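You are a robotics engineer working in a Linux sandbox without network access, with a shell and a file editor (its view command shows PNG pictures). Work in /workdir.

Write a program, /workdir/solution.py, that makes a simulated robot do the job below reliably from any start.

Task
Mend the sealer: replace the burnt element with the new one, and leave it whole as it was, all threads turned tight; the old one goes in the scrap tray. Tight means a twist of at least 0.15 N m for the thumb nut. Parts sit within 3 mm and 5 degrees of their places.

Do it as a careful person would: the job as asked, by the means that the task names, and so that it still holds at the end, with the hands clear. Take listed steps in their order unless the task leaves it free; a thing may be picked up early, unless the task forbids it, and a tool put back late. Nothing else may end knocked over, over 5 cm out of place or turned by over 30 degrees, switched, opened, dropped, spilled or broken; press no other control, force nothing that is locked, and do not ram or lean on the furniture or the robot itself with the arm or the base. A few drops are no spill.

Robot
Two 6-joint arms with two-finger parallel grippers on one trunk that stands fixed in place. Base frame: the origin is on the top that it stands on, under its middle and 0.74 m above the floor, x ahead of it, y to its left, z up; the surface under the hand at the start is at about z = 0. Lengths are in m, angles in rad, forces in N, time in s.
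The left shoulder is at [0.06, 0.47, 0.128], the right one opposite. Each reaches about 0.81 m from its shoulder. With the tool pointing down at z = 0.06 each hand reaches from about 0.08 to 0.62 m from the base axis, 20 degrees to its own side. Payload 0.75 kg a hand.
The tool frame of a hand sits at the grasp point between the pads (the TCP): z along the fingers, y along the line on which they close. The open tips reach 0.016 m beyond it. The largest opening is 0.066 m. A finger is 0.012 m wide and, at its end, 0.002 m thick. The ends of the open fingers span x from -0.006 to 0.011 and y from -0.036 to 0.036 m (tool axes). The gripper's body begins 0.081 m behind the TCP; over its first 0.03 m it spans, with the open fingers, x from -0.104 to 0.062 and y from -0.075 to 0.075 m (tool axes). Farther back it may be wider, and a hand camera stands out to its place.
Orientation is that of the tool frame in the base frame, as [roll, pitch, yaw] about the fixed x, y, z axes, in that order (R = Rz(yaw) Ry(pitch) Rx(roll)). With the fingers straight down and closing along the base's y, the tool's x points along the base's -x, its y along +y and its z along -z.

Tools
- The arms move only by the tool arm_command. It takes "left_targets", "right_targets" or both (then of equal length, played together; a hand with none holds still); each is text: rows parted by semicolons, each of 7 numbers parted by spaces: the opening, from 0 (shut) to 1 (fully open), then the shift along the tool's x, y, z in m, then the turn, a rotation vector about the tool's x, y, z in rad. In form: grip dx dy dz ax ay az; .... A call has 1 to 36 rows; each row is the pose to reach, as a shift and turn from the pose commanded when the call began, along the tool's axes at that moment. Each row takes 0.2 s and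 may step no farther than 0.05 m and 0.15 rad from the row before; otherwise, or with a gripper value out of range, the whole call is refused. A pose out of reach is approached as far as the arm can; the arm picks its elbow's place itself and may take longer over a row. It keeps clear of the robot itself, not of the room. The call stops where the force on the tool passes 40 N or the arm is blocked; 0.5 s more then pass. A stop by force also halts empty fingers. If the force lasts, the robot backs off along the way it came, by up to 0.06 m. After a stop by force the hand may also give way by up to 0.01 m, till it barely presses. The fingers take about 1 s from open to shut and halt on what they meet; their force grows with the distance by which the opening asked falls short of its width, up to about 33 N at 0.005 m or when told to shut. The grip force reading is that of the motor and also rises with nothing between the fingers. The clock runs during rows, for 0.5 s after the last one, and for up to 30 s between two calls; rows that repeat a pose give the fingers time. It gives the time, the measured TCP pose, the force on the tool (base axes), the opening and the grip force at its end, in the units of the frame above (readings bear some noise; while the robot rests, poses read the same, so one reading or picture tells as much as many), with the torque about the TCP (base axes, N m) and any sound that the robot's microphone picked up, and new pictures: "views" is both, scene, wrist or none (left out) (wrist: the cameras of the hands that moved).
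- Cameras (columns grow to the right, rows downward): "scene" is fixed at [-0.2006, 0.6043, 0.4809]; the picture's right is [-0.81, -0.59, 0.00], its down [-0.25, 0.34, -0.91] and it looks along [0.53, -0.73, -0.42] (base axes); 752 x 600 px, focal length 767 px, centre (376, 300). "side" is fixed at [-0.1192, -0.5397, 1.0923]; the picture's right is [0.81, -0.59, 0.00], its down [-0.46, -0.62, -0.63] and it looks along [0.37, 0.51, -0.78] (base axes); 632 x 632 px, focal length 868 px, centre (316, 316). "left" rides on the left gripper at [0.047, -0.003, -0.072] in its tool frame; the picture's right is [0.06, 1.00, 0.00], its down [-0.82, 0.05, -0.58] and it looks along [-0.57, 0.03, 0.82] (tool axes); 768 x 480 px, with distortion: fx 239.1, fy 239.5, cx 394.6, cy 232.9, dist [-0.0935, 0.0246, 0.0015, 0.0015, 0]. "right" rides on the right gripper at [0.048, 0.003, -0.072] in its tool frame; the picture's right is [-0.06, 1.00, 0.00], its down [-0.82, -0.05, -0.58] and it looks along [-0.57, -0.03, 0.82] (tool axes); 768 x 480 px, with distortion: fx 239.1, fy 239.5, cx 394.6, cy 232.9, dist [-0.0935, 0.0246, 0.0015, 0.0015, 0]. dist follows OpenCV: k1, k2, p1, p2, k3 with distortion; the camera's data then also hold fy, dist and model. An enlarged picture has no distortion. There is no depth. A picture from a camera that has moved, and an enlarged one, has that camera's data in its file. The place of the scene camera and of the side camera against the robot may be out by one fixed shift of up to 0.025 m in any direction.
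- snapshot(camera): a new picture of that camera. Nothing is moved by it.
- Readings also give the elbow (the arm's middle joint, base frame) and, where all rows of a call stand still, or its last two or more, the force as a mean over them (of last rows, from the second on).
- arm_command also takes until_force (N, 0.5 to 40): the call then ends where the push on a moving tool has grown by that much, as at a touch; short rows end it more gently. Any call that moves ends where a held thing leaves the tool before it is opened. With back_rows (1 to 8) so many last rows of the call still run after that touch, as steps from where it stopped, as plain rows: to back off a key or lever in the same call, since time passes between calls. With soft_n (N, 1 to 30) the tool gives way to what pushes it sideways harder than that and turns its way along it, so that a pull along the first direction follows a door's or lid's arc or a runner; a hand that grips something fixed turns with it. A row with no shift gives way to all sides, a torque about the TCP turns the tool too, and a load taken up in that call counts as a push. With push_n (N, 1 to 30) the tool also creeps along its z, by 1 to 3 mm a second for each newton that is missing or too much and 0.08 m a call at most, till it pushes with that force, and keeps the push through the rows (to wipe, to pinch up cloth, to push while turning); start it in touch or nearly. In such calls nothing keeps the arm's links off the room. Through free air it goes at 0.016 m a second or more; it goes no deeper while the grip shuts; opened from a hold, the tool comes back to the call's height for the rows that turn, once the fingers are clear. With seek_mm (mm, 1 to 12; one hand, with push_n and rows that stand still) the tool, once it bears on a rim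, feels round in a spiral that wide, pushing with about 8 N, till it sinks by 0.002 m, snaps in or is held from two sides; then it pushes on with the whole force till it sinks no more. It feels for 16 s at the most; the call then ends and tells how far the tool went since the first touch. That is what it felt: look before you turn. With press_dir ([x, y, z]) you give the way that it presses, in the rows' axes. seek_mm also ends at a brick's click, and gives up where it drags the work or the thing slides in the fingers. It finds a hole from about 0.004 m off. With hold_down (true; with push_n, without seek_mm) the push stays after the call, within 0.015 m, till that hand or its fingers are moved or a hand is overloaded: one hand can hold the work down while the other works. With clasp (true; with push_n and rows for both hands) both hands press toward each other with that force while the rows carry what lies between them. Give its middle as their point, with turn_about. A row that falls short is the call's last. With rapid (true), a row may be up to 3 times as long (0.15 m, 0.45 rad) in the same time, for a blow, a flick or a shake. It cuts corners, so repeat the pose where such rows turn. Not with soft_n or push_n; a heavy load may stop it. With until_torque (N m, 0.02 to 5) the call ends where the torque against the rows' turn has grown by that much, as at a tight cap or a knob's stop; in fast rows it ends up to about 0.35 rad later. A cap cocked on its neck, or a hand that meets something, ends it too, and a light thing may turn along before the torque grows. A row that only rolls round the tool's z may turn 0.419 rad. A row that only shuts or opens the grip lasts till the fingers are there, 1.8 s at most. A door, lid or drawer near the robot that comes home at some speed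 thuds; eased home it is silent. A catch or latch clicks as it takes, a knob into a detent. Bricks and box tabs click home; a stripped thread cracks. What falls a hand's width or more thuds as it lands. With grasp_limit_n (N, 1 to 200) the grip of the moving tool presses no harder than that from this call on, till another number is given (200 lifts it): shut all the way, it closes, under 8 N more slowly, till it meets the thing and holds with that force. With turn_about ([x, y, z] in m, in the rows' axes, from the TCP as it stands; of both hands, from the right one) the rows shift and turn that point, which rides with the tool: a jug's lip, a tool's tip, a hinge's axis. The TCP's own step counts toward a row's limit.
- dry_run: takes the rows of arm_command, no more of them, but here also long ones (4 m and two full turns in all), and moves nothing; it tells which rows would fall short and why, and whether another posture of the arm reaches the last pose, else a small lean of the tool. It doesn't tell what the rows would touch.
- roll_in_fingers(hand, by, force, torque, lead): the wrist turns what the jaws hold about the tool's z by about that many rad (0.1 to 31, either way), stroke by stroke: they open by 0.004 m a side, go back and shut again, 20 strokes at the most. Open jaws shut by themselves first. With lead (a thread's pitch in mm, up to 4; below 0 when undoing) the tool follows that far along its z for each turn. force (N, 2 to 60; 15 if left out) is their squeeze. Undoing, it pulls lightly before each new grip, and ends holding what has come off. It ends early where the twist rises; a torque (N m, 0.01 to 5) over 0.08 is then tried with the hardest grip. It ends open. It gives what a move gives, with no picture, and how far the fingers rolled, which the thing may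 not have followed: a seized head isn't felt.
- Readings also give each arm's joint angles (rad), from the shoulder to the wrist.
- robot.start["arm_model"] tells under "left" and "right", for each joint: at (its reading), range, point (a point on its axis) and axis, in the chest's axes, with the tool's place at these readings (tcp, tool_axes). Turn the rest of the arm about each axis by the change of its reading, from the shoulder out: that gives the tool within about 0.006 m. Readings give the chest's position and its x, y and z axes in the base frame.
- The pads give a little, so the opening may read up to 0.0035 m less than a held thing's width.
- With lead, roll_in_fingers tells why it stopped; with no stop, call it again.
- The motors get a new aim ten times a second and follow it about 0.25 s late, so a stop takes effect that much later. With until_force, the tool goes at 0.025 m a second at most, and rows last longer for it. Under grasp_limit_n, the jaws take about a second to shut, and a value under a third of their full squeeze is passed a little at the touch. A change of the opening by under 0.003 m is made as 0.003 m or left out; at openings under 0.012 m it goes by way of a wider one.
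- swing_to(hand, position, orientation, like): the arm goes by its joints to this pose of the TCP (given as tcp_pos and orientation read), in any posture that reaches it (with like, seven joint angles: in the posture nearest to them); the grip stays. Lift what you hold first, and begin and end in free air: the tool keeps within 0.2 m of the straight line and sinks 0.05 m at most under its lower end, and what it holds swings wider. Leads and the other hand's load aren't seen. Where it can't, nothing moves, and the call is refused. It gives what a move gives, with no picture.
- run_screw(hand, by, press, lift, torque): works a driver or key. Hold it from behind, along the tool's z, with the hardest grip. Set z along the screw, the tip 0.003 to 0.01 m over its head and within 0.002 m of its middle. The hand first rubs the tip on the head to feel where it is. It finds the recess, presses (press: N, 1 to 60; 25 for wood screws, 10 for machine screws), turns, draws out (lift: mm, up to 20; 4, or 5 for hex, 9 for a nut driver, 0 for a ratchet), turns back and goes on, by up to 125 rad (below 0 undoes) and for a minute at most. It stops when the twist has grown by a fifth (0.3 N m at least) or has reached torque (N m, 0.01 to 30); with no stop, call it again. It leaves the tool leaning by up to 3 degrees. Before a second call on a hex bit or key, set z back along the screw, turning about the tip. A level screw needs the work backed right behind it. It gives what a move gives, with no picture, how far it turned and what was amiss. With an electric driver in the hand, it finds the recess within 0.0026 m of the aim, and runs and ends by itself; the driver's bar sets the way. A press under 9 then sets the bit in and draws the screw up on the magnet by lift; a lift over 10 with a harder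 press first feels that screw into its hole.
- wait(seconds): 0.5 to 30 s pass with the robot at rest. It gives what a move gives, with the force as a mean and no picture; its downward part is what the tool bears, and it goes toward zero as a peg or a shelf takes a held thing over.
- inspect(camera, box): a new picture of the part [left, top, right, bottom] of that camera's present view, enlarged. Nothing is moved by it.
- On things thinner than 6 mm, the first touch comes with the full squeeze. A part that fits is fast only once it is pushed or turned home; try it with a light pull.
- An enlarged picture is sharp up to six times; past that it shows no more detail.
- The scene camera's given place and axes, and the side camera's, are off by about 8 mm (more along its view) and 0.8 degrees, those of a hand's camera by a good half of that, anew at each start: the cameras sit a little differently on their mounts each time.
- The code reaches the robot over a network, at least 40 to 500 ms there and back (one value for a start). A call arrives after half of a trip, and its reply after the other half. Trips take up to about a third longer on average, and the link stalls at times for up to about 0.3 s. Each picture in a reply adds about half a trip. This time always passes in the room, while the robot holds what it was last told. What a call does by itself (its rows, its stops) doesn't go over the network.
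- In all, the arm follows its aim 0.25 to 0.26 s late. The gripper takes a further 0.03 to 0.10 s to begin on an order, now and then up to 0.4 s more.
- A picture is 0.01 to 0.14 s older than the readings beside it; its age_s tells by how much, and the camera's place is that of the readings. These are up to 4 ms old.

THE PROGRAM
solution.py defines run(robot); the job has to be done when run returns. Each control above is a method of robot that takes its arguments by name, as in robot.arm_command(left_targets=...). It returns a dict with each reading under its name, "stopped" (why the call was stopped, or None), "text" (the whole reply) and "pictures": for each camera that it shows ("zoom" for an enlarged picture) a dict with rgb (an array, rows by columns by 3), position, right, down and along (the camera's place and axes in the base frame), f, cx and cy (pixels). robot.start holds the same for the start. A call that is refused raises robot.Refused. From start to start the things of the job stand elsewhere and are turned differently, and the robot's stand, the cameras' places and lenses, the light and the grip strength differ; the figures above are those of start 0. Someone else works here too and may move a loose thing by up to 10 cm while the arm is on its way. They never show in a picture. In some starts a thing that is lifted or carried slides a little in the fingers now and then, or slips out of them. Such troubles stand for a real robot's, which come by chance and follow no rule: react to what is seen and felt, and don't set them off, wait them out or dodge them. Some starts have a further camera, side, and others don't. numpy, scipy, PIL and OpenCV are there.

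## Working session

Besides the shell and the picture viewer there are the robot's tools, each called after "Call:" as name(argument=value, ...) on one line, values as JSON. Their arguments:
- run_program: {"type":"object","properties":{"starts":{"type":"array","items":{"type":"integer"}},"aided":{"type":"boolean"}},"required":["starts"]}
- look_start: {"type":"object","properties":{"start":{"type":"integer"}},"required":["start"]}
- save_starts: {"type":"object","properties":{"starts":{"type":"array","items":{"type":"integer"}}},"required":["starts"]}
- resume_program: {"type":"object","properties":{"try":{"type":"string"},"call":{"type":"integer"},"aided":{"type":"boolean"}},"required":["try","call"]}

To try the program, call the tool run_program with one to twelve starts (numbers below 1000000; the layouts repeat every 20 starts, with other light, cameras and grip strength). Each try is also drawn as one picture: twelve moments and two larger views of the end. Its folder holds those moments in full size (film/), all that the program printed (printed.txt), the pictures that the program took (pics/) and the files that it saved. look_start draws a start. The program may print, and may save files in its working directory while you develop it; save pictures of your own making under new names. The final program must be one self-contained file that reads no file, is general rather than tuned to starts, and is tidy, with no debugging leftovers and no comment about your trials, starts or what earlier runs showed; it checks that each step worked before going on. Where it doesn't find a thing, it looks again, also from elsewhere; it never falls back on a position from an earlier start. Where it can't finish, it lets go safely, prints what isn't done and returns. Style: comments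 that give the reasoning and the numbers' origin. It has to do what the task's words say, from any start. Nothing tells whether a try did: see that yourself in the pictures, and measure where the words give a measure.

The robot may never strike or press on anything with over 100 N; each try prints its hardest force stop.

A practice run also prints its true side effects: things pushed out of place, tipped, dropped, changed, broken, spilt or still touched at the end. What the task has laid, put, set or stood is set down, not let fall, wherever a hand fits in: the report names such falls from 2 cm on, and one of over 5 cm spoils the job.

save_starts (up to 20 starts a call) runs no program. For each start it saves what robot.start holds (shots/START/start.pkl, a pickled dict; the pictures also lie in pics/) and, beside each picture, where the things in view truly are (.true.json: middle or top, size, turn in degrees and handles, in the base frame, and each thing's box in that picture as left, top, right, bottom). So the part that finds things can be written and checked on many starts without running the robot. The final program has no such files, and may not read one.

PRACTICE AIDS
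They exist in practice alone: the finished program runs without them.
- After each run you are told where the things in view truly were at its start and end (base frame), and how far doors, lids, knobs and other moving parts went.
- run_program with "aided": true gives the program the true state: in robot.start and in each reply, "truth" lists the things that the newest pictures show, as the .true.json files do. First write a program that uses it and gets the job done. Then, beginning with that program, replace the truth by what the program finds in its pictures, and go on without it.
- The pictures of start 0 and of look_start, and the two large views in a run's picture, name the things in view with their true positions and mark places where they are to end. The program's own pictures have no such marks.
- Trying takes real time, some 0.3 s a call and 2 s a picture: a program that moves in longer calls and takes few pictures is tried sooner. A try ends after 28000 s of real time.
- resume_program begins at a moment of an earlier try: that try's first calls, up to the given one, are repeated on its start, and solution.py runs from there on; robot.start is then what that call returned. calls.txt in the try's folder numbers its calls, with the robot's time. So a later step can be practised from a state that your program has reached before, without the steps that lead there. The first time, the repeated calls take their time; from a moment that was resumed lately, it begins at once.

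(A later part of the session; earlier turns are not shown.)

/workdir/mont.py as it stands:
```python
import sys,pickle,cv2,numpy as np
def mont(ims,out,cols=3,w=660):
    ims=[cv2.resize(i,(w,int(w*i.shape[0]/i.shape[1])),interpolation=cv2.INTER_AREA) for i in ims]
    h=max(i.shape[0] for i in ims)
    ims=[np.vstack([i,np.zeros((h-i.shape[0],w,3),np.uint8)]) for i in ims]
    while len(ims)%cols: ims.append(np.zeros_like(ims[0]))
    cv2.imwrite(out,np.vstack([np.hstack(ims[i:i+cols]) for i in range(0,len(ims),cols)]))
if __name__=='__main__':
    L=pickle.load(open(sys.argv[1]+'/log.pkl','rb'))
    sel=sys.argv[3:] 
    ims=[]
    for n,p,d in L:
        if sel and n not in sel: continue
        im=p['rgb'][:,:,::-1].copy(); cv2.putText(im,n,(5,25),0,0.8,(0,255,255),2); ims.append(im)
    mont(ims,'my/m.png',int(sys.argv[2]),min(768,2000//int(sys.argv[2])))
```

View /workdir/my/m.png

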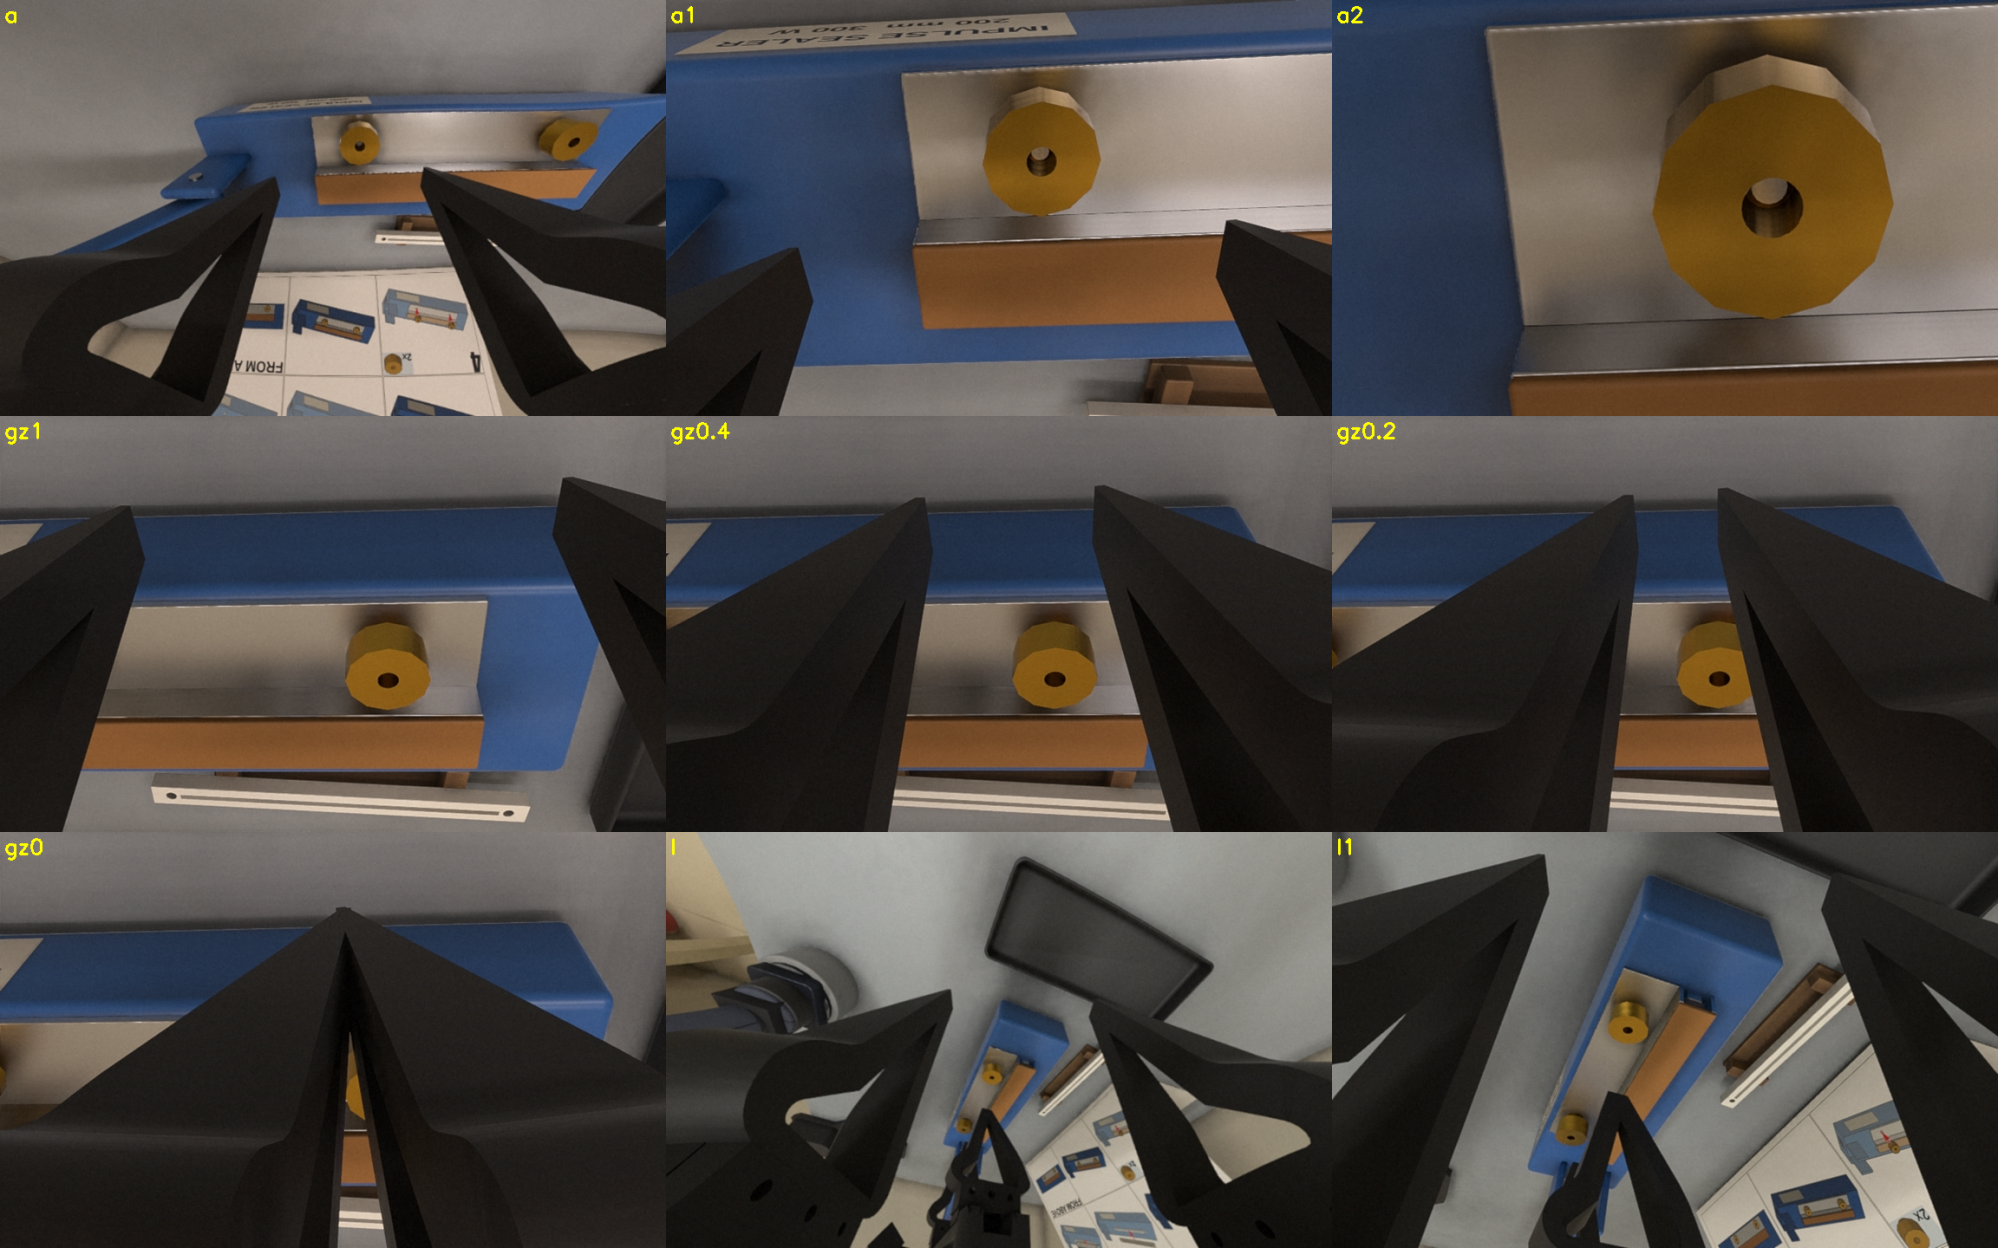

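```bash
cd /workdir; cat > vis.py <<'EOF'
import numpy as np, cv2
from scipy.spatial.transform import Rotation
from scipy.ndimage import map_coordinates, gaussian_filter1d
np.set_printoptions(precision=4,suppress=True,linewidth=160)
def rot(v): return Rotation.from_rotvec(v).as_matrix()
def rotvec(R): return Rotation.from_matrix(R).as_rotvec()
def pose(R=np.eye(3),p=(0,0,0)):
    T=np.eye(4); T[:3,:3]=R; T[:3,3]=p; return T
def inv(T): return pose(T[:3,:3].T,-T[:3,:3].T@T[:3,3])
def apply(T,X): return np.asarray(X,float)@T[:3,:3].T+T[:3,3]
def unit(v): return v/(np.linalg.norm(v,axis=-1,keepdims=True)+1e-12)
def rpy(o): return Rotation.from_euler('xyz',o).as_matrix()
def orth(R):
    u,_,v=np.linalg.svd(R); return u@v
class View:
    def __init__(s,pic):
        s.img=pic['rgb'].astype(np.float32); s.h,s.w=s.img.shape[:2]
        s.f=np.array([pic['f'],pic.get('fy',pic['f'])]); s.c=np.array([pic['cx'],pic['cy']])-OFF
        s.k=np.array(pic.get('dist',np.zeros(5)),float)
        s.read=pose(orth(np.array([pic['right'],pic['down'],pic['along']]).T),pic['position'])
    def project(s,X):
        z=np.maximum(X[...,2],1e-4); x=X[...,0]/z; y=X[...,1]/z; r=x*x+y*y
        k1,k2,p1,p2,k3=s.k; g=1+r*(k1+r*(k2+r*k3))
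        return np.stack([x*g+2*p1*x*y+p2*(r+2*x*x),y*g+p1*(r+2*y*y)+2*p2*x*y],-1)*s.f+s.c
    def rays(s,uv):
        K=np.array([[s.f[0],0,s.c[0]],[0,s.f[1],s.c[1]],[0,0,1]])
        xy=cv2.undistortPointsIter(np.asarray(uv,float).reshape(-1,1,2),K,s.k,None,None,(3,30,1e-9))[:,0]
        return np.c_[xy,np.ones(len(xy))]
    def colours(s,uv):
        sh=uv.shape[:-1]; m=uv.reshape(-1,uv.shape[-2],2).astype(np.float32)
        return cv2.remap(s.img,m[...,0],m[...,1],cv2.INTER_LINEAR,borderMode=cv2.BORDER_REPLICATE).reshape(*sh,3)
OFF=0.0
def blueness(c): return (c[...,2]-c[...,0])/(c.sum(-1)+25)
def warmth(c): return -blueness(c)
def light(c): return np.log(c.sum(-1)+30)*0.3
def dark(c): return -light(c)
class Edges:
    def __init__(s): s.P=[];s.T=[];s.O=[];s.K=[];s.N=[]
    def line(s,a,b,out,kind,name='',step=0.003,trim=0.0015):
        a=np.array(a,float);b=np.array(b,float);L=np.linalg.norm(b-a);t=(b-a)/L
        u=np.linspace(trim,L-trim,max(2,int(L/step)))[:,None]
        s.add(a+u*t,t,out,kind,name)
    def add(s,P,T,O,kind,name=''):
        s.P.append(P);s.T.append(np.broadcast_to(T,P.shape));s.O.append(np.broadcast_to(np.array(O,float),P.shape));s.K+=[kind]*len(P);s.N+=[name]*len(P)
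    def circle(s,c,r,kind,name='',n=24,sign=1):
        a=np.arange(n)*2*np.pi/n; o=np.c_[np.cos(a),np.sin(a),0*a]
        s.add(np.array(c)+r*o,np.c_[-o[:,1],o[:,0],0*a],sign*o,kind,name)
    def box(s,lo,hi,r,eye,kind,name='',step=0.004,skip=()):
        """outline of a box with edges rounded by r, seen from eye"""
        lo=np.array(lo)+r;hi=np.array(hi)-r;B=np.array([lo,hi])
        for ax in range(3):
            i,j=(ax+1)%3,(ax+2)%3
            for si in (0,1):
                for sj in (0,1):
                    fi=(2*si-1)*(eye[i]-B[si,i])>r; fj=(2*sj-1)*(eye[j]-B[sj,j])>r
                    tag=['.']*3; tag[i]='-+'[si];tag[j]='-+'[sj];tag=''.join(tag)
                    if fi==fj or any(all(k in (t,'?') for k,t in zip(sk,tag)) for sk in skip): continue
                    a=np.zeros(3);a[i]=B[si,i];a[j]=B[sj,j];b=a.copy();a[ax]=lo[ax];b[ax]=hi[ax]
                    v=eye-a;v[ax]=0;d=np.linalg.norm(v);v/=d
                    n=np.cross(np.eye(3)[ax],v); w=np.zeros(3);w[i]=2*si-1;w[j]=2*sj-1
                    if n@w<0:n=-n
                    n=n*np.sqrt(max(0,1-(r/d)**2))+v*r/d
                    s.line(a+r*n,b+r*n,n,kind,name+tag,step)
    def arrays(s): return np.vstack(s.P),np.vstack(s.T),np.vstack(s.O),np.array(s.K),np.array(s.N)
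def hidden(P,eye,lo,hi):
    d=P-eye; d=np.where(abs(d)<1e-9,1e-9,d)
    a=(np.array(lo)-eye)/d;b=(np.array(hi)-eye)/d
    t0=np.minimum(a,b).max(1);t1=np.maximum(a,b).min(1)
    return (t0<t1)&(t0<1-1e-3)&(t1>0)
def measure(view,X,Tn,O,K,reach,mask=None):
    uv=view.project(X); t=unit(view.project(X+1e-4*Tn)-uv); n=np.c_[t[:,1],-t[:,0]]
    n*=np.sign(((view.project(X+1e-4*O)-uv)*n).sum(1))[:,None]
    m=reach+3; ok=(X[:,2]>0.02)&(uv>4).all(1)&(uv[:,0]<view.w-5)&(uv[:,1]<view.h-5)
    s=np.arange(-m,m+.01,0.5); pts=uv[:,None]+s[None,:,None]*n[:,None]
    pts=np.clip(pts,-5,2000)
    C=(view.colours(pts)+view.colours(pts+t[:,None])+view.colours(pts-t[:,None]))/3
    F=np.zeros(C.shape[:2],np.float32)
    for k in set(K): F[K==k]=k(C[K==k])
    G=F[:,:-8]-F[:,8:]; G=gaussian_filter1d(G,1.0,axis=1); sg=s[4:-4]
    free=np.ones(G.shape,bool)
    if mask is not None:
        q=np.round(pts[:,4:-4]).astype(int); free=~mask[np.clip(q[...,1],0,view.h-1),np.clip(q[...,0],0,view.w-1)]
        ok&=free[:,len(sg)//2]
    S=np.where(free&(abs(sg)<=reach),G*(1-0.4*(sg/reach)**2),-1); i=S.argmax(1); r=np.arange(len(i)); g=G[r,i]
    # sub-pixel: centroid of the colour change round the strongest step
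    idx=i[:,None]+np.arange(9); W=C[r[:,None],idx]; dc=W[:,-1]-W[:,0]
    dW=np.maximum((np.diff(W,axis=1)*dc[:,None]).sum(-1),0)**2
    off=(dW*(s[idx][:,:-1]+.25)).sum(1)/(dW.sum(1)+1e-9)
    return uv,n,off,g,ok
def fit(view,model,T,reaches=(12,6,3,2),prior=None,sig=(0.02,0.2),mask=None,info=None):
    """T: object -> camera"""
    prior=T if prior is None else prior
    Wp=np.diag(np.r_[[1/sig[0]]*3,[1/sig[1]]*3])**2
    for reach in reaches:
        eye=inv(T)[:3,3]; P,Tn,O,K,N=model(eye); R=T[:3,:3]
        uv,n,off,g,ok=measure(view,apply(T,P),Tn@R.T,O@R.T,K,reach,mask)
        good=ok&(g>0.04); tgt=(uv+off[:,None]*n)[good]; Pg=P[good]; ng=n[good]
        for c in (reach*1.2,reach*.8,max(1.2,reach*.5),max(1.2,reach*.35)):
            X=apply(T,Pg); u=view.project(X); e=((tgt-u)*ng).sum(1)
            Jx=np.stack([((view.project(X+1e-6*T[:3,k])-u)*ng).sum(1)/1e-6 for k in range(3)],1)
            J=np.c_[Jx,np.cross(Pg,Jx)]; w=np.maximum(0,1-(e/c)**2)**2/(0.8+reach*0.1)**2
            D=inv(T)@prior; H=J.T@(J*w[:,None])+Wp
            d=np.linalg.solve(H,J.T@(w*e)+Wp@np.r_[D[:3,3],rotvec(D[:3,:3])])
            T=T@pose(rot(d[3:]),d[:3])
    if info is not None:
        info.update(uv=uv,ok=ok,good=good,e=e,N=N[good],tgt=tgt,H=H,share=(abs(e)<1).sum()/max(1,ok.sum()),Jx=Jx)
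    return T
def draw(view,info,scale=2):
    im=cv2.resize(view.img[:,:,::-1].astype(np.uint8),None,fx=scale,fy=scale,interpolation=cv2.INTER_CUBIC)
    return draw_on(im,info,scale)
def draw_on(im,info,scale):
    inl=np.zeros(len(info['uv']),bool); inl[np.where(info['good'])[0][abs(info['e'])<1]]=True
    for p,o,i in zip(info['uv'],info['ok'],inl):
        if o: cv2.circle(im,tuple(((p+.5)*scale*8-4).astype(int)),8,(0,255,0) if i else (0,0,255),-1,cv2.LINE_AA,3)
    return im
EOF
cat > t1.py <<'EOF'
from vis import *
import vis,pickle,sys
from mont import mont
import os
vis.OFF=float(os.environ.get('OFF',0))
def sealer(eye):
    E=Edges()
    E.box([-.054,-.193,.004],[.042,.143,.058],.005,eye,blueness,'body',skip=['??-'])
    z=.077;w=.012;l=.102
    E.line([w,-l,z],[w,l,z],[1,0,0],warmth,'top+x');E.line([-w,-l,z],[-w,l,z],[-1,0,0],warmth,'top-x')
    E.line([-w,l,z],[w,l,z],[0,1,0],warmth,'top+y');E.line([-w,-l,z],[w,-l,z],[0,-1,0],warmth,'top-y')
    z=.0605
    E.line([-.05,-l,z],[-.05,l,z],[-1,0,0],warmth,'fl-x');E.line([-.05,l,z],[-w,l,z],[0,1,0],warmth,'fl+y');E.line([-.05,-l,z],[-w,-l,z],[0,-1,0],warmth,'fl-y')
    for y in (-.07,.07):
        E.circle([-.034,y,.079],.0127,warmth,'nut%+d'%np.sign(y))
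    P,T,O,K,N=E.arrays()
    return P,T,O,K,N
if __name__=='__main__':
    L=pickle.load(open('runs/003_start3/log.pkl','rb'))
    S=pose(p=[.297,-.065,0]); ims=[]
    for n,p,d in L:
        v=View(p); mask=cv2.dilate((v.img.max(-1)<45).astype(np.uint8),np.ones((7,7)))>0
        info={}
        T=fit(v,sealer,inv(v.read)@S,(24,24,16,12,8,6,4,3,2,2),mask=mask,info=info)
        C=S@inv(T); tool=pose(rpy(d['right_orientation']),d['right_tcp_pos']); tt=C@inv(v.read)@tool
        print(n,'%.2f'%info['share'],'dtcp',((tt[:3,3]-tool[:3,3])*1e3).round(1),'drot',np.degrees(rotvec(tt[:3,:3]@tool[:3,:3].T)).round(2),' '.join('%s %.1f'%(k,np.median(info['e'][info['N']==k])) for k in sorted(set(info['N']))))
        ims.append(draw(v,info))
    mont([ims[i] for i in (1,3,6,7)],'my/m.png',2,1000)
EOF
python3 t1.py
```

```text
v0 0.87 dtcp [-1.2 -6.9 -6.9] drot [-1.99  0.24  0.61] body+.+ -0.1 body-+. -1.5 body--. -1.0 body.++ 0.1 body.-+ 0.2 fl+y 0.0 fl-x -0.1 fl-y 0.1 nut+1 0.1 nut-1 0.0 top+x 0.3 top+y -0.1 top-x 1.0 top-y -0.1
v1 0.80 dtcp [-1.2 -8.7 -7.3] drot [-1.93  0.12  0.67] body+.+ -0.1 body-+. -0.1 body--. -0.1 body.-+ 0.1 fl+y 0.2 fl-x -0.1 fl-y 0.2 nut+1 0.1 nut-1 0.1 top+x 0.1 top+y -0.3 top-x 1.6 top-y -0.2
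v2 0.79 dtcp [-1.1 -9.8 -6. ] drot [-1.49  0.45  0.78] body+.+ -0.1 body-+. 0.3 body--. 0.2 body.-+ -0.4 fl-x -0.1 fl-y 0.2 nut+1 1.8 nut-1 0.4 top+x 0.2 top+y 0.7 top-x 1.2 top-y -0.1
v3 0.80 dtcp [-0.3 -9.1 -7.8] drot [-1.99  0.02  0.69] body+.+ 0.1 body-+. 0.1 body--. 0.0 body.++ -0.1 body.-+ -0.1 fl+y 0.3 fl-x -0.1 fl-y 1.2 nut+1 0.2 nut-1 0.3 top+x -0.1 top+y -0.2 top-x 1.4 top-y -0.2
v4 0.78 dtcp [-1.3 -9.  -6.7] drot [-1.88 -0.09  0.69] body+.+ -0.2 body-.+ -0.4 body.-+ 0.0 fl+y 0.4 fl-x 0.2 fl-y 0.5 nut+1 0.0 nut-1 0.3 top+x -0.0 top+y -0.3 top-x 2.4 top-y -0.2
v5 0.82 dtcp [ 1.5 -9.8 -6.8] drot [-2.21 -0.06  0.57] body+.+ -0.0 body-.+ -0.4 body.++ 0.3 fl-x 0.3 fl-y 0.5 nut-1 -0.3 top+x 0.1 top+y -0.6 top-x 2.2 top-y -0.0
v6 0.76 dtcp [ 5.  -8.2 -7.1] drot [-2.41  0.52  0.8 ] body+.+ -0.1 body-.+ 0.1 body.++ 0.5 fl+y 1.1 fl-x -0.0 nut+1 0.2 nut-1 0.2 top+x 1.6 top+y -0.6 top-x 0.1
v7 0.82 dtcp [ 4.7 -8.2 -6.5] drot [-2.35  0.65  0.85] body+.+ -0.1 body-.+ 0.2 body.++ 0.1 fl+y 0.2 fl-x -0.2 fl-y -0.3 nut+1 0.0 nut-1 0.5 top+x 0.7 top+y -0.4 top-x 0.2 top-y 0.8
v8 0.90 dtcp [ 5.1 -9.4 -3.3] drot [-2.51  0.56  0.47] body+.+ -0.1 body-.+ -0.0 body.++ 0.3 fl+y 1.0 fl-x 0.0 fl-y -0.1 nut+1 0.1 nut-1 0.2 top+x 0.9 top+y -0.7 top-x 0.2 top-y 0.0
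v9 0.63 dtcp [ 3.1 -5.6 -8.5] drot [-2.16  0.57  1.21] body+.+ -0.2 body-.+ -0.4 fl+y -1.0 fl-x -0.2 nut+1 -0.5 nut-1 0.4 top+x 0.7 top-x 0.2 top-y 2.1
v10 0.81 dtcp [-1.4 -8.8 -7. ] drot [-1.9  -0.01  0.69] body+.+ -0.2 body-.+ -0.4 body.-+ 0.2 fl+y 0.3 fl-x 0.1 fl-y 0.4 nut+1 0.1 nut-1 0.2 top+x 0.1 top+y -0.3 top-x 1.9 top-y -0.2
v11 0.80 dtcp [-1.  -3.3 -7.2] drot [-1.76  0.1   0.72] body+.+ -0.1 body-.+ -0.2 body.-+ 0.1 fl-x -0.1 fl-y 1.3 nut+1 0.3 nut-1 0.3 top+x 1.0 top-x 0.1 top-y -0.1
g0.7 0.79 dtcp [-0.8 -8.7 -7.1] drot [-1.93  0.1   0.7 ] body+.+ -0.2 body-+. -0.8 body--. -0.7 body.-+ 0.2 fl+y 0.2 fl-x -0.1 fl-y 0.3 nut+1 0.0 nut-1 0.2 top+x 0.1 top+y -0.3 top-x 1.9 top-y -0.3
g0.4 0.80 dtcp [-1.2 -8.8 -7.2] drot [-1.93  0.02  0.69] body+.+ -0.1 body-+. -0.7 body--. -0.9 body.-+ 0.1 fl+y 0.3 fl-x -0.1 fl-y 0.4 nut+1 0.1 nut-1 0.1 top+x 0.0 top+y -0.2 top-x 1.9 top-y -0.2
g0.2 0.80 dtcp [-1.  -8.7 -7.2] drot [-1.93  0.1   0.69] body+.+ -0.1 body-+. -0.5 body--. -1.0 body.-+ 0.2 fl+y 0.2 fl-x -0.1 fl-y 0.3 nut+1 0.1 nut-1 0.1 top+x 0.0 top+y -0.3 top-x 1.9 top-y -0.3
g0 0.79 dtcp [-1.4 -8.8 -7.2] drot [-1.94 -0.06  0.68] body+.+ -0.1 body-+. -1.0 body--. -0.9 body.-+ 0.1 fl+y 0.2 fl-x -0.1 fl-y 0.4 nut+1 0.2 nut-1 0.2 top+x 0.1 top+y -0.2 top-x 1.9 top-y -0.2
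```

View /workdir/my/m.png

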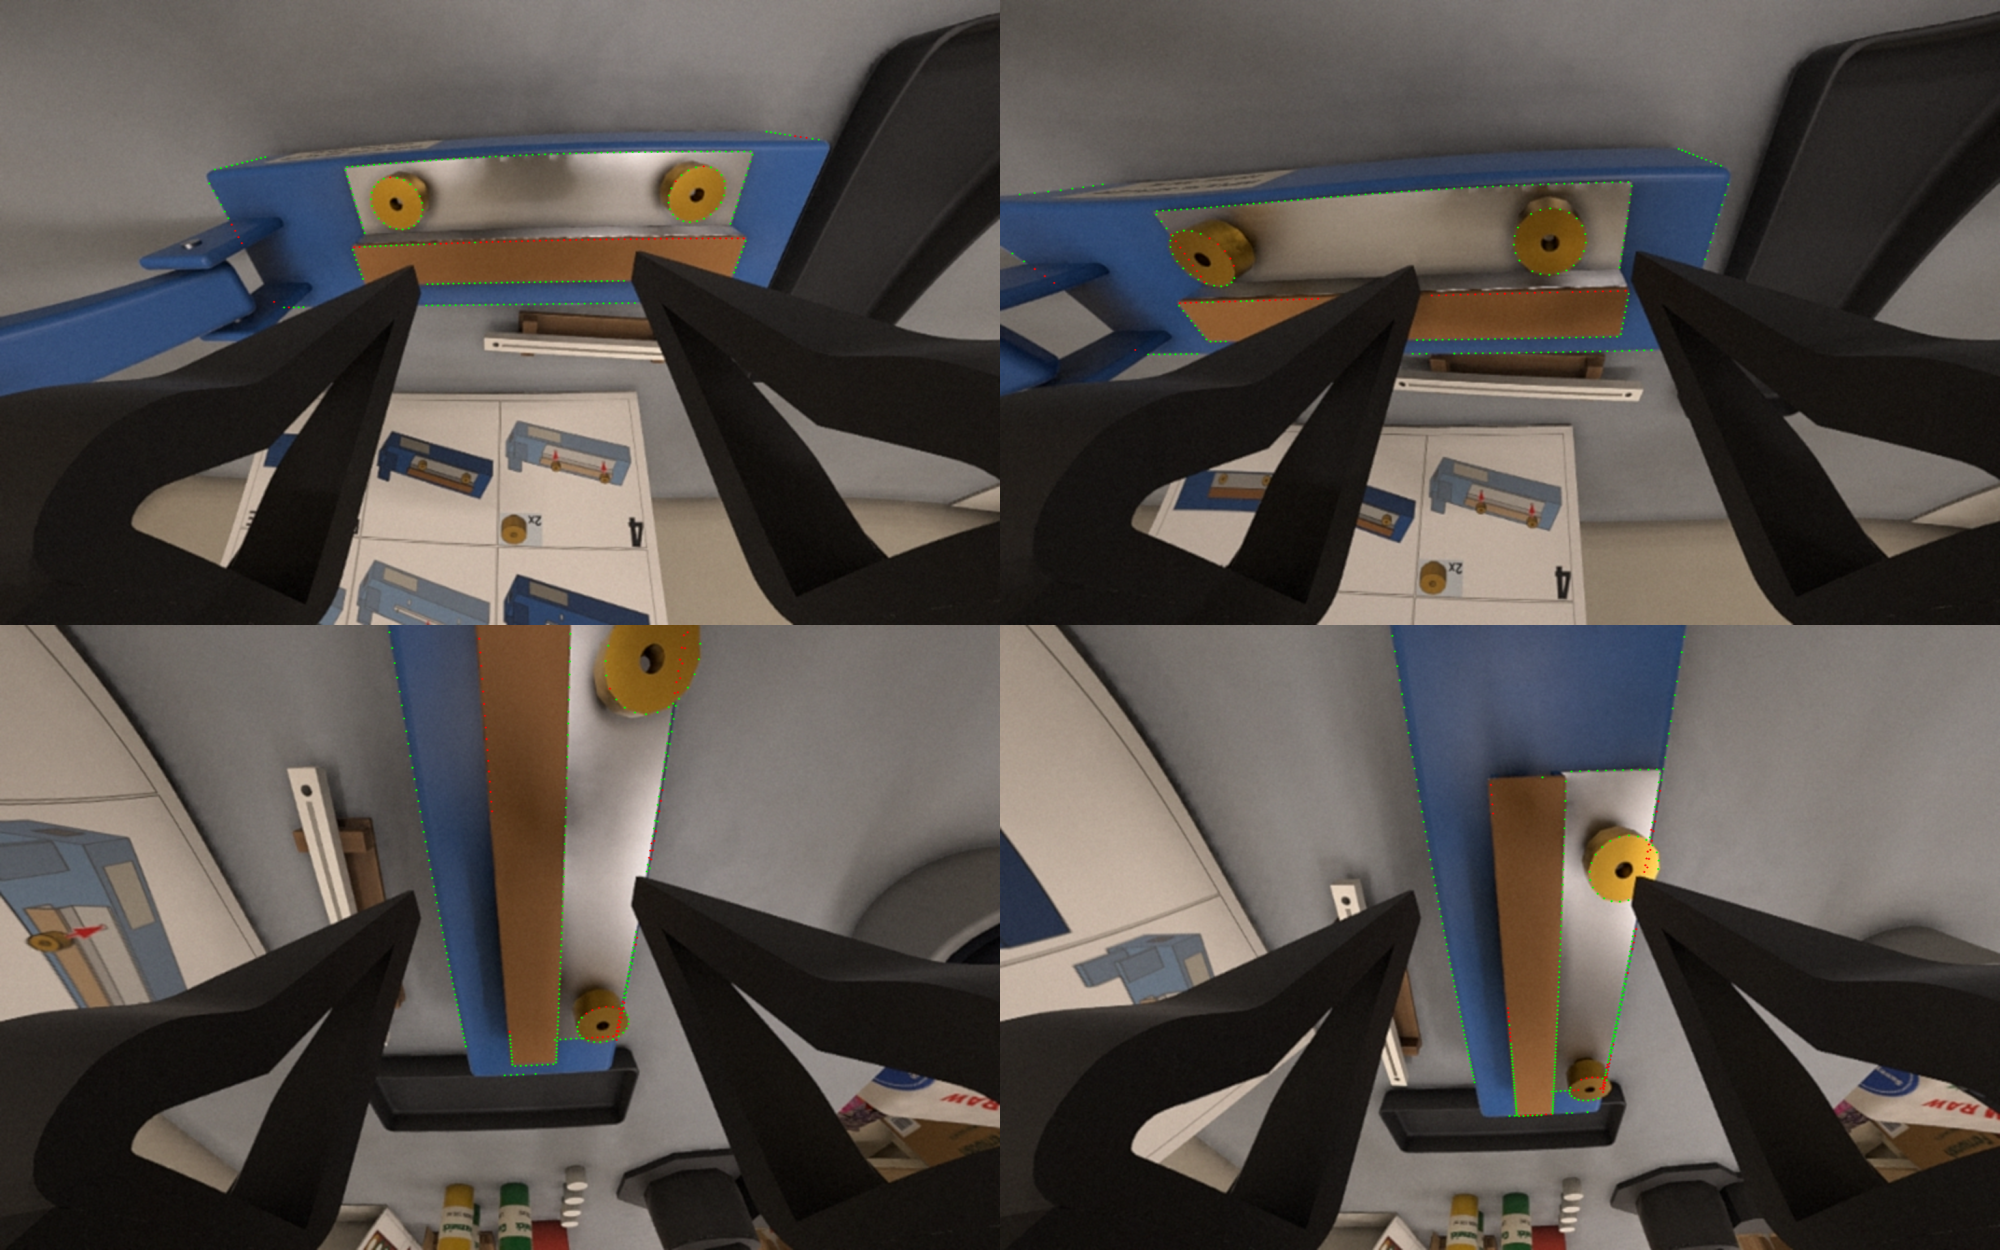

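```bash
cd /workdir; cat > t2.py <<'EOF'
from vis import *
import pickle
L=pickle.load(open('runs/004_start3/log.pkl','rb'))
ims=[]
for n,p,d in L:
    if not n.startswith('gz'): continue
    v=View(p); g=v.img[...,2]
    m=(cv2.GaussianBlur(g,(0,0),0.8)<45).astype(np.uint8)
    m=cv2.morphologyEx(m,cv2.MORPH_OPEN,np.ones((3,3)))
    cs,_=cv2.findContours(m,cv2.RETR_EXTERNAL,cv2.CHAIN_APPROX_NONE)
    print(n,d['right_finger_gap'],v.f,v.c)
    for c in cs:
        if len(c)>600:
            a=cv2.approxPolyDP(c,1.3,True)[:,0]; print('  ',[tuple(map(int,q)) for q in a if q[1]<200 or q[1]>470])
    ims.append(np.clip(v.img[40:240,:,::-1]*2.5,0,255).astype(np.uint8))
cv2.imwrite('my/m.png',cv2.resize(np.vstack(ims),None,fx=2,fy=2,interpolation=cv2.INTER_CUBIC))
EOF
python3 t2.py
```

```text
gz1 0.066 [689.8 689.8] [374.5 188.5]
   [(0, 161), (0, 479), (71, 479), (166, 167), (152, 116), (154, 112), (150, 105), (138, 104), (114, 113), (105, 113), (102, 120), (96, 121), (85, 127)]
   [(650, 72), (644, 95), (637, 137), (688, 479), (767, 479), (767, 99), (746, 95), (668, 73)]
gz0.4 0.026 [689.8 689.8] [374.5 188.5]
   [(767, 179), (575, 107), (572, 104), (573, 103), (598, 102), (598, 100), (586, 99), (563, 101), (507, 81), (495, 82), (493, 100), (487, 102), (487, 105), (490, 104), (493, 106), (492, 147), (306, 161), (300, 111), (302, 109), (409, 106), (408, 102), (397, 102), (395, 104), (334, 104), (332, 106), (324, 104), (311, 106), (301, 105), (297, 95), (286, 95), (262, 107), (248, 105), (215, 105), (204, 107), (176, 106), (161, 108), (117, 108), (115, 111), (113, 109), (69, 111), (33, 110), (24, 112), (0, 111), (0, 117), (221, 111), (252, 112), (250, 115), (109, 189), (0, 479), (254, 479), (586, 479), (767, 479)]
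gz0.2 0.013 [689.8 689.8] [374.5 188.5]
   [(767, 190), (764, 192), (511, 108), (508, 104), (518, 102), (518, 100), (509, 101), (508, 103), (507, 100), (502, 102), (457, 84), (447, 84), (443, 101), (446, 112), (446, 152), (352, 158), (348, 116), (349, 105), (346, 92), (336, 92), (314, 104), (301, 107), (287, 105), (278, 107), (257, 105), (235, 107), (227, 105), (211, 106), (211, 111), (280, 108), (301, 109), (302, 111), (289, 120), (0, 479), (315, 479), (522, 479), (767, 479)]
gz0 0.0 [689.8 689.8] [374.5 188.5]
   [(767, 190), (441, 110), (433, 103), (422, 100), (406, 92), (402, 88), (388, 88), (386, 94), (364, 106), (354, 116), (0, 479), (387, 479), (450, 471), (451, 475), (454, 477), (451, 479), (454, 479), (455, 477), (456, 479), (767, 479)]
```

View /workdir/my/m.png

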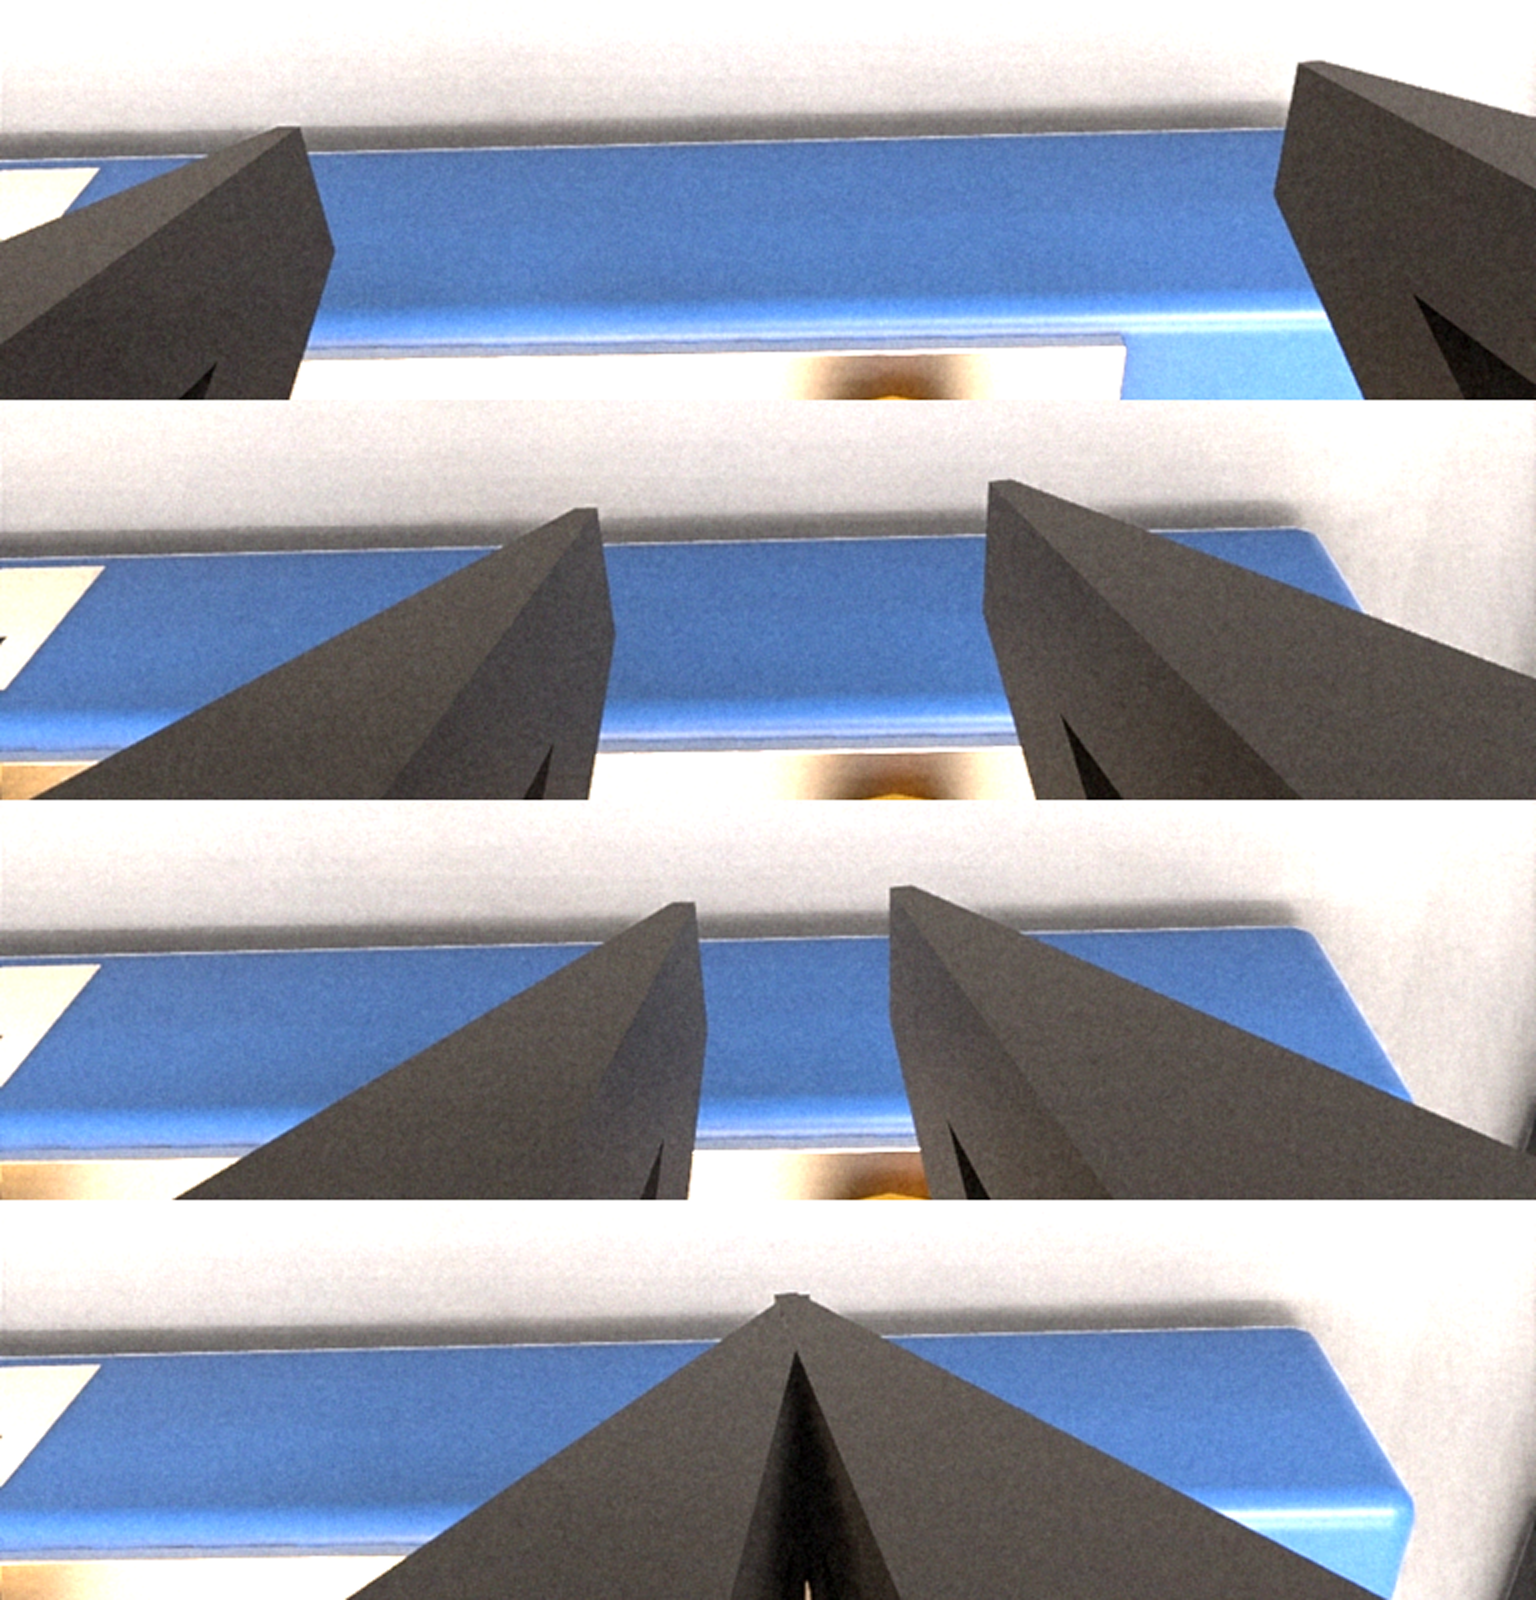

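```bash
cd /workdir; cat > t3.py <<'EOF'
from vis import *
import pickle
from scipy.optimize import least_squares
from mont import mont
def fingers(par,gap,step=0.001):
    xa,xb,za,zb,y0,t,ax,ay,bx,by=par*1e-3
    E=Edges()
    for s in (-1,1):
        M=np.array([1,s,1]); y=gap/2+y0
        A=np.array([xa,y,za]);B=np.array([xb,y,zb]);A2=A+[0,t,0]
        E.line(A*M,B*M,[0,-s,.3],dark,'tip',step,0.0007)
        E.line(A2*M,(A2+[ax,ay,-.025])*M,[0.3,s,0.3],dark,'outer',step,0.0007)
        E.line(B*M,(B+[bx,by,-.025])*M,[-.3,-s,0],dark,'inner',step,0.0007)
        E.line(A*M,A2*M,[1,0,1],dark,'end',step,0.0004)
    return E
def toolT(d,side): return pose(rpy(d[side+'_orientation']),d[side+'_tcp_pos'])
if __name__=='__main__':
    L=[l for l in pickle.load(open('runs/004_start3/log.pkl','rb')) if l[0] in('gz1','gz0.4','gz0.2')]
    vs=[View(p) for n,p,d in L]; gaps=[d['right_finger_gap'] for n,p,d in L]; gaps=[0.066,0.0264,0.0132]
    T=inv(vs[0].read)@toolT(L[0][2],'right'); print(inv(T))
    # corners
    for nm,a,b in [('A',(150,103.5),(649.5,71.5)),('B',(167.3,165),(637,136.5))]:
        r=vs[0].rays([a,b]); z=0.0652/np.linalg.norm(r[0]-r[1]); print(nm,apply(inv(T),r*z)*1e3)
    par=np.array([8,-3,9,9,-.4,1.5,6,7,-6,1.]); dy=0
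    from scipy.optimize import least_squares
    def build(x,gap):
        E=fingers(x[:10],gap,0.001); return E
    x=np.r_[par,0,0]
    r=vs[0].rays([(150,103.5),(649.5,71.5),(167.3,165),(637,136.5)])
    A=apply(inv(T),r[:2]*0.0652/np.linalg.norm(r[0]-r[1])).mean(0)*1e3;B=apply(inv(T),r[2:]*0.0652/np.linalg.norm(r[2]-r[3])).mean(0)*1e3
    x[[0,1,2,3,10]]=A[0],B[0],A[2],B[2],A[1]
    def TT(x): return T@pose(rot([0,0,x[11]*1e-2]),[0,x[10]*1e-3,0])
    def lines(x,gap):
        E=fingers(x[:10],gap,1.0); P=E.arrays()[0]; return P.reshape(-1,2,3)
    for reach in (40,30,20,10,5,3,3):
        obs=[]
        for v,g in zip(vs,gaps):
            E=fingers(x[:10],g); idx=np.concatenate([[i]*len(p) for i,p in enumerate(E.P)]); P,Tn,O,K,N=E.arrays(); T1=TT(x)
            uv,n,off,gg,ok=measure(v,apply(T1,P),Tn@T1[:3,:3].T,O@T1[:3,:3].T,K,reach); k=ok&(gg>0.04)
            obs.append((v.rays((uv+off[:,None]*n)[k]),idx[k]))
        def res(x):
            o=[]
            for (r,idx),g in zip(obs,gaps):
                Ls=apply(TT(x),lines(x,g)); nn=np.cross(Ls[:,0],Ls[:,1]); nn/=np.linalg.norm(nn[:,:2],axis=1)[:,None]
                o.append((r*nn[idx]).sum(1)*690)
            return np.concatenate(o)
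        s=least_squares(res,x,loss='cauchy',f_scale=max(.5,reach/8)); x=s.x
        print(reach,x.round(2),np.median(abs(s.fun)))
EOF
python3 t3.py
```

```text
[[-0.0599 -0.8178 -0.5724  0.0463]
 [ 0.9982 -0.0494 -0.0339  0.0025]
 [-0.0005 -0.5734  0.8193 -0.0707]
 [ 0.      0.      0.      1.    ]]
A [[  5.6792 -29.1503   9.2541]
 [  5.1932  36.0054  11.6087]]
B [[ -4.0196 -29.1957   9.459 ]
 [ -4.6859  35.9628  11.6877]]
40 [ 5.2  -4.72 11.   10.99 -0.29  1.77  5.17 11.04 -9.14  2.62  2.87 -1.01] 0.49954167223375556
30 [ 5.38 -4.69 10.85 11.02 -0.3   1.66  4.89 11.33 -9.03  2.58  2.88 -0.92] 0.47067790788849656
20 [ 5.37 -4.7  10.88 11.02 -0.3   1.61  4.84 11.49 -8.97  2.54  2.87 -0.96] 0.48405568131997145
10 [ 5.37 -4.7  10.88 11.01 -0.3   1.58  4.84 11.51 -8.96  2.54  2.87 -0.98] 0.4571584469124326
5 [ 5.36 -4.7  10.9  11.02 -0.29  1.57  4.96 11.25 -9.    2.55  2.87 -0.99] 0.42050659725114153
3 [ 5.35 -4.7  10.93 11.02 -0.29  1.57  4.99 11.18 -9.04  2.57  2.86 -1.  ] 0.39504318822222206
3 [ 5.34 -4.71 10.93 11.02 -0.29  1.57  4.98 11.2  -9.04  2.57  2.86 -1.  ] 0.4089783876343076
```

```bash
cd /workdir; sed -i 's/x=np.r_\[par,0,0\]/x=np.r_[par,0,0,0]/; s/rot(\[0,0,x\[11\]\*1e-2\])/rot([x[12]*1e-2,0,x[11]*1e-2])/' t3.py; python3 t3.py | tail -1; cat > t4.py <<'EOF'
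from t3 import *
import sys
par=np.array(eval(sys.argv[1]))
out={'left':[],'right':[]}
for s in range(20):
    d=pickle.load(open(f'shots/{s}/start.pkl','rb'))
    for side in out:
        v=View(d['pictures'][side]); T0=inv(v.read)@toolT(d,side); info={}
        m=lambda eye: fingers(par,d[side+'_finger_gap']).arrays()
        T=fit(v,m,T0@pose(p=[0,0,0.0]),(20,20,12,8,5,3,2,2),prior=T0,sig=(0.006,0.02),info=info)
        D=inv(T0)@T; x=np.r_[D[:3,3]*1e3,np.degrees(rotvec(D[:3,:3])),info['share']]; out[side].append(x)
for side in out:
    a=np.array(out[side]); print(side); print(a.round(2)[:12]); print('median',np.median(a,0).round(2),'sd',a.std(0).round(2))
EOF
python3 t4.py "[5.34,-4.71,10.93,11.02,-0.29,1.57,4.98,11.2,-9.04,2.57]"
```

```text
3 [ 5.35 -4.7  10.94 11.01 -0.28  1.56  4.87 11.43 -8.88  2.49  2.91 -0.8   0.33] 0.33561345349268773
left
[[ 7.79 -1.99 -4.54 -0.01  0.29  0.43  0.99]
 [ 5.88 -1.19  7.43  0.47  0.41  0.23  0.89]
 [-0.5   1.08  4.61  0.47  0.14  0.26  0.93]
 [ 4.31  6.56  2.31  0.02  0.25  0.32  0.97]
 [ 7.3   5.21  6.77  0.03  0.47 -0.24  0.88]
 [ 6.77 -0.23  5.34 -0.07  0.54  0.2   0.99]
 [-0.51  1.81  7.4  -0.18  0.22  0.45  0.92]
 [ 6.96 -2.69  4.28 -0.4   0.26  0.44  0.99]
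 [ 5.5   1.18  9.79  0.44  0.33  0.73  0.93]
 [ 3.37 -1.42  5.36 -0.17  0.73  0.19  1.  ]
 [ 5.41  3.52 -0.39 -0.02 -0.07  0.33  1.  ]
 [ 4.51 -1.07  3.64  0.53  0.02  0.55  1.  ]]
median [ 4.43 -1.13  3.96  0.05  0.25  0.31  0.97] sd [3.11 2.9  4.87 0.28 0.23 0.21 0.04]
right
[[ 7.08  0.88 -8.61  0.4   0.37  0.03  0.48]
 [ 4.2   0.81 12.5  -0.13  0.23 -0.44  1.  ]
 [ 6.56  2.06  5.65  0.24  0.19 -0.16  1.  ]
 [ 0.41  3.03 -0.47 -0.09 -0.05 -0.64  0.97]
 [ 0.22 -3.74  9.94 -0.47  0.08  0.17  1.  ]
 [-0.81 -2.82 14.13  0.    0.34 -0.53  1.  ]
 [ 3.46 -4.18  2.12 -0.15 -0.09  0.14  1.  ]
 [-0.22 -2.77  9.48 -0.32  0.41 -0.06  1.  ]
 [ 3.06 -2.77  3.27 -0.09  0.51 -0.13  0.99]
 [-1.9   2.56  8.21 -0.4   0.37 -0.15  1.  ]
 [ 4.68  1.34  4.99 -0.02  0.09 -0.64  0.99]
 [ 0.78 -5.65  4.6  -0.15 -0.24  0.2   1.  ]]
median [ 2.61  0.79  4.45 -0.09  0.15 -0.09  1.  ] sd [2.65 3.28 7.08 0.84 0.43 1.43 0.23]
```

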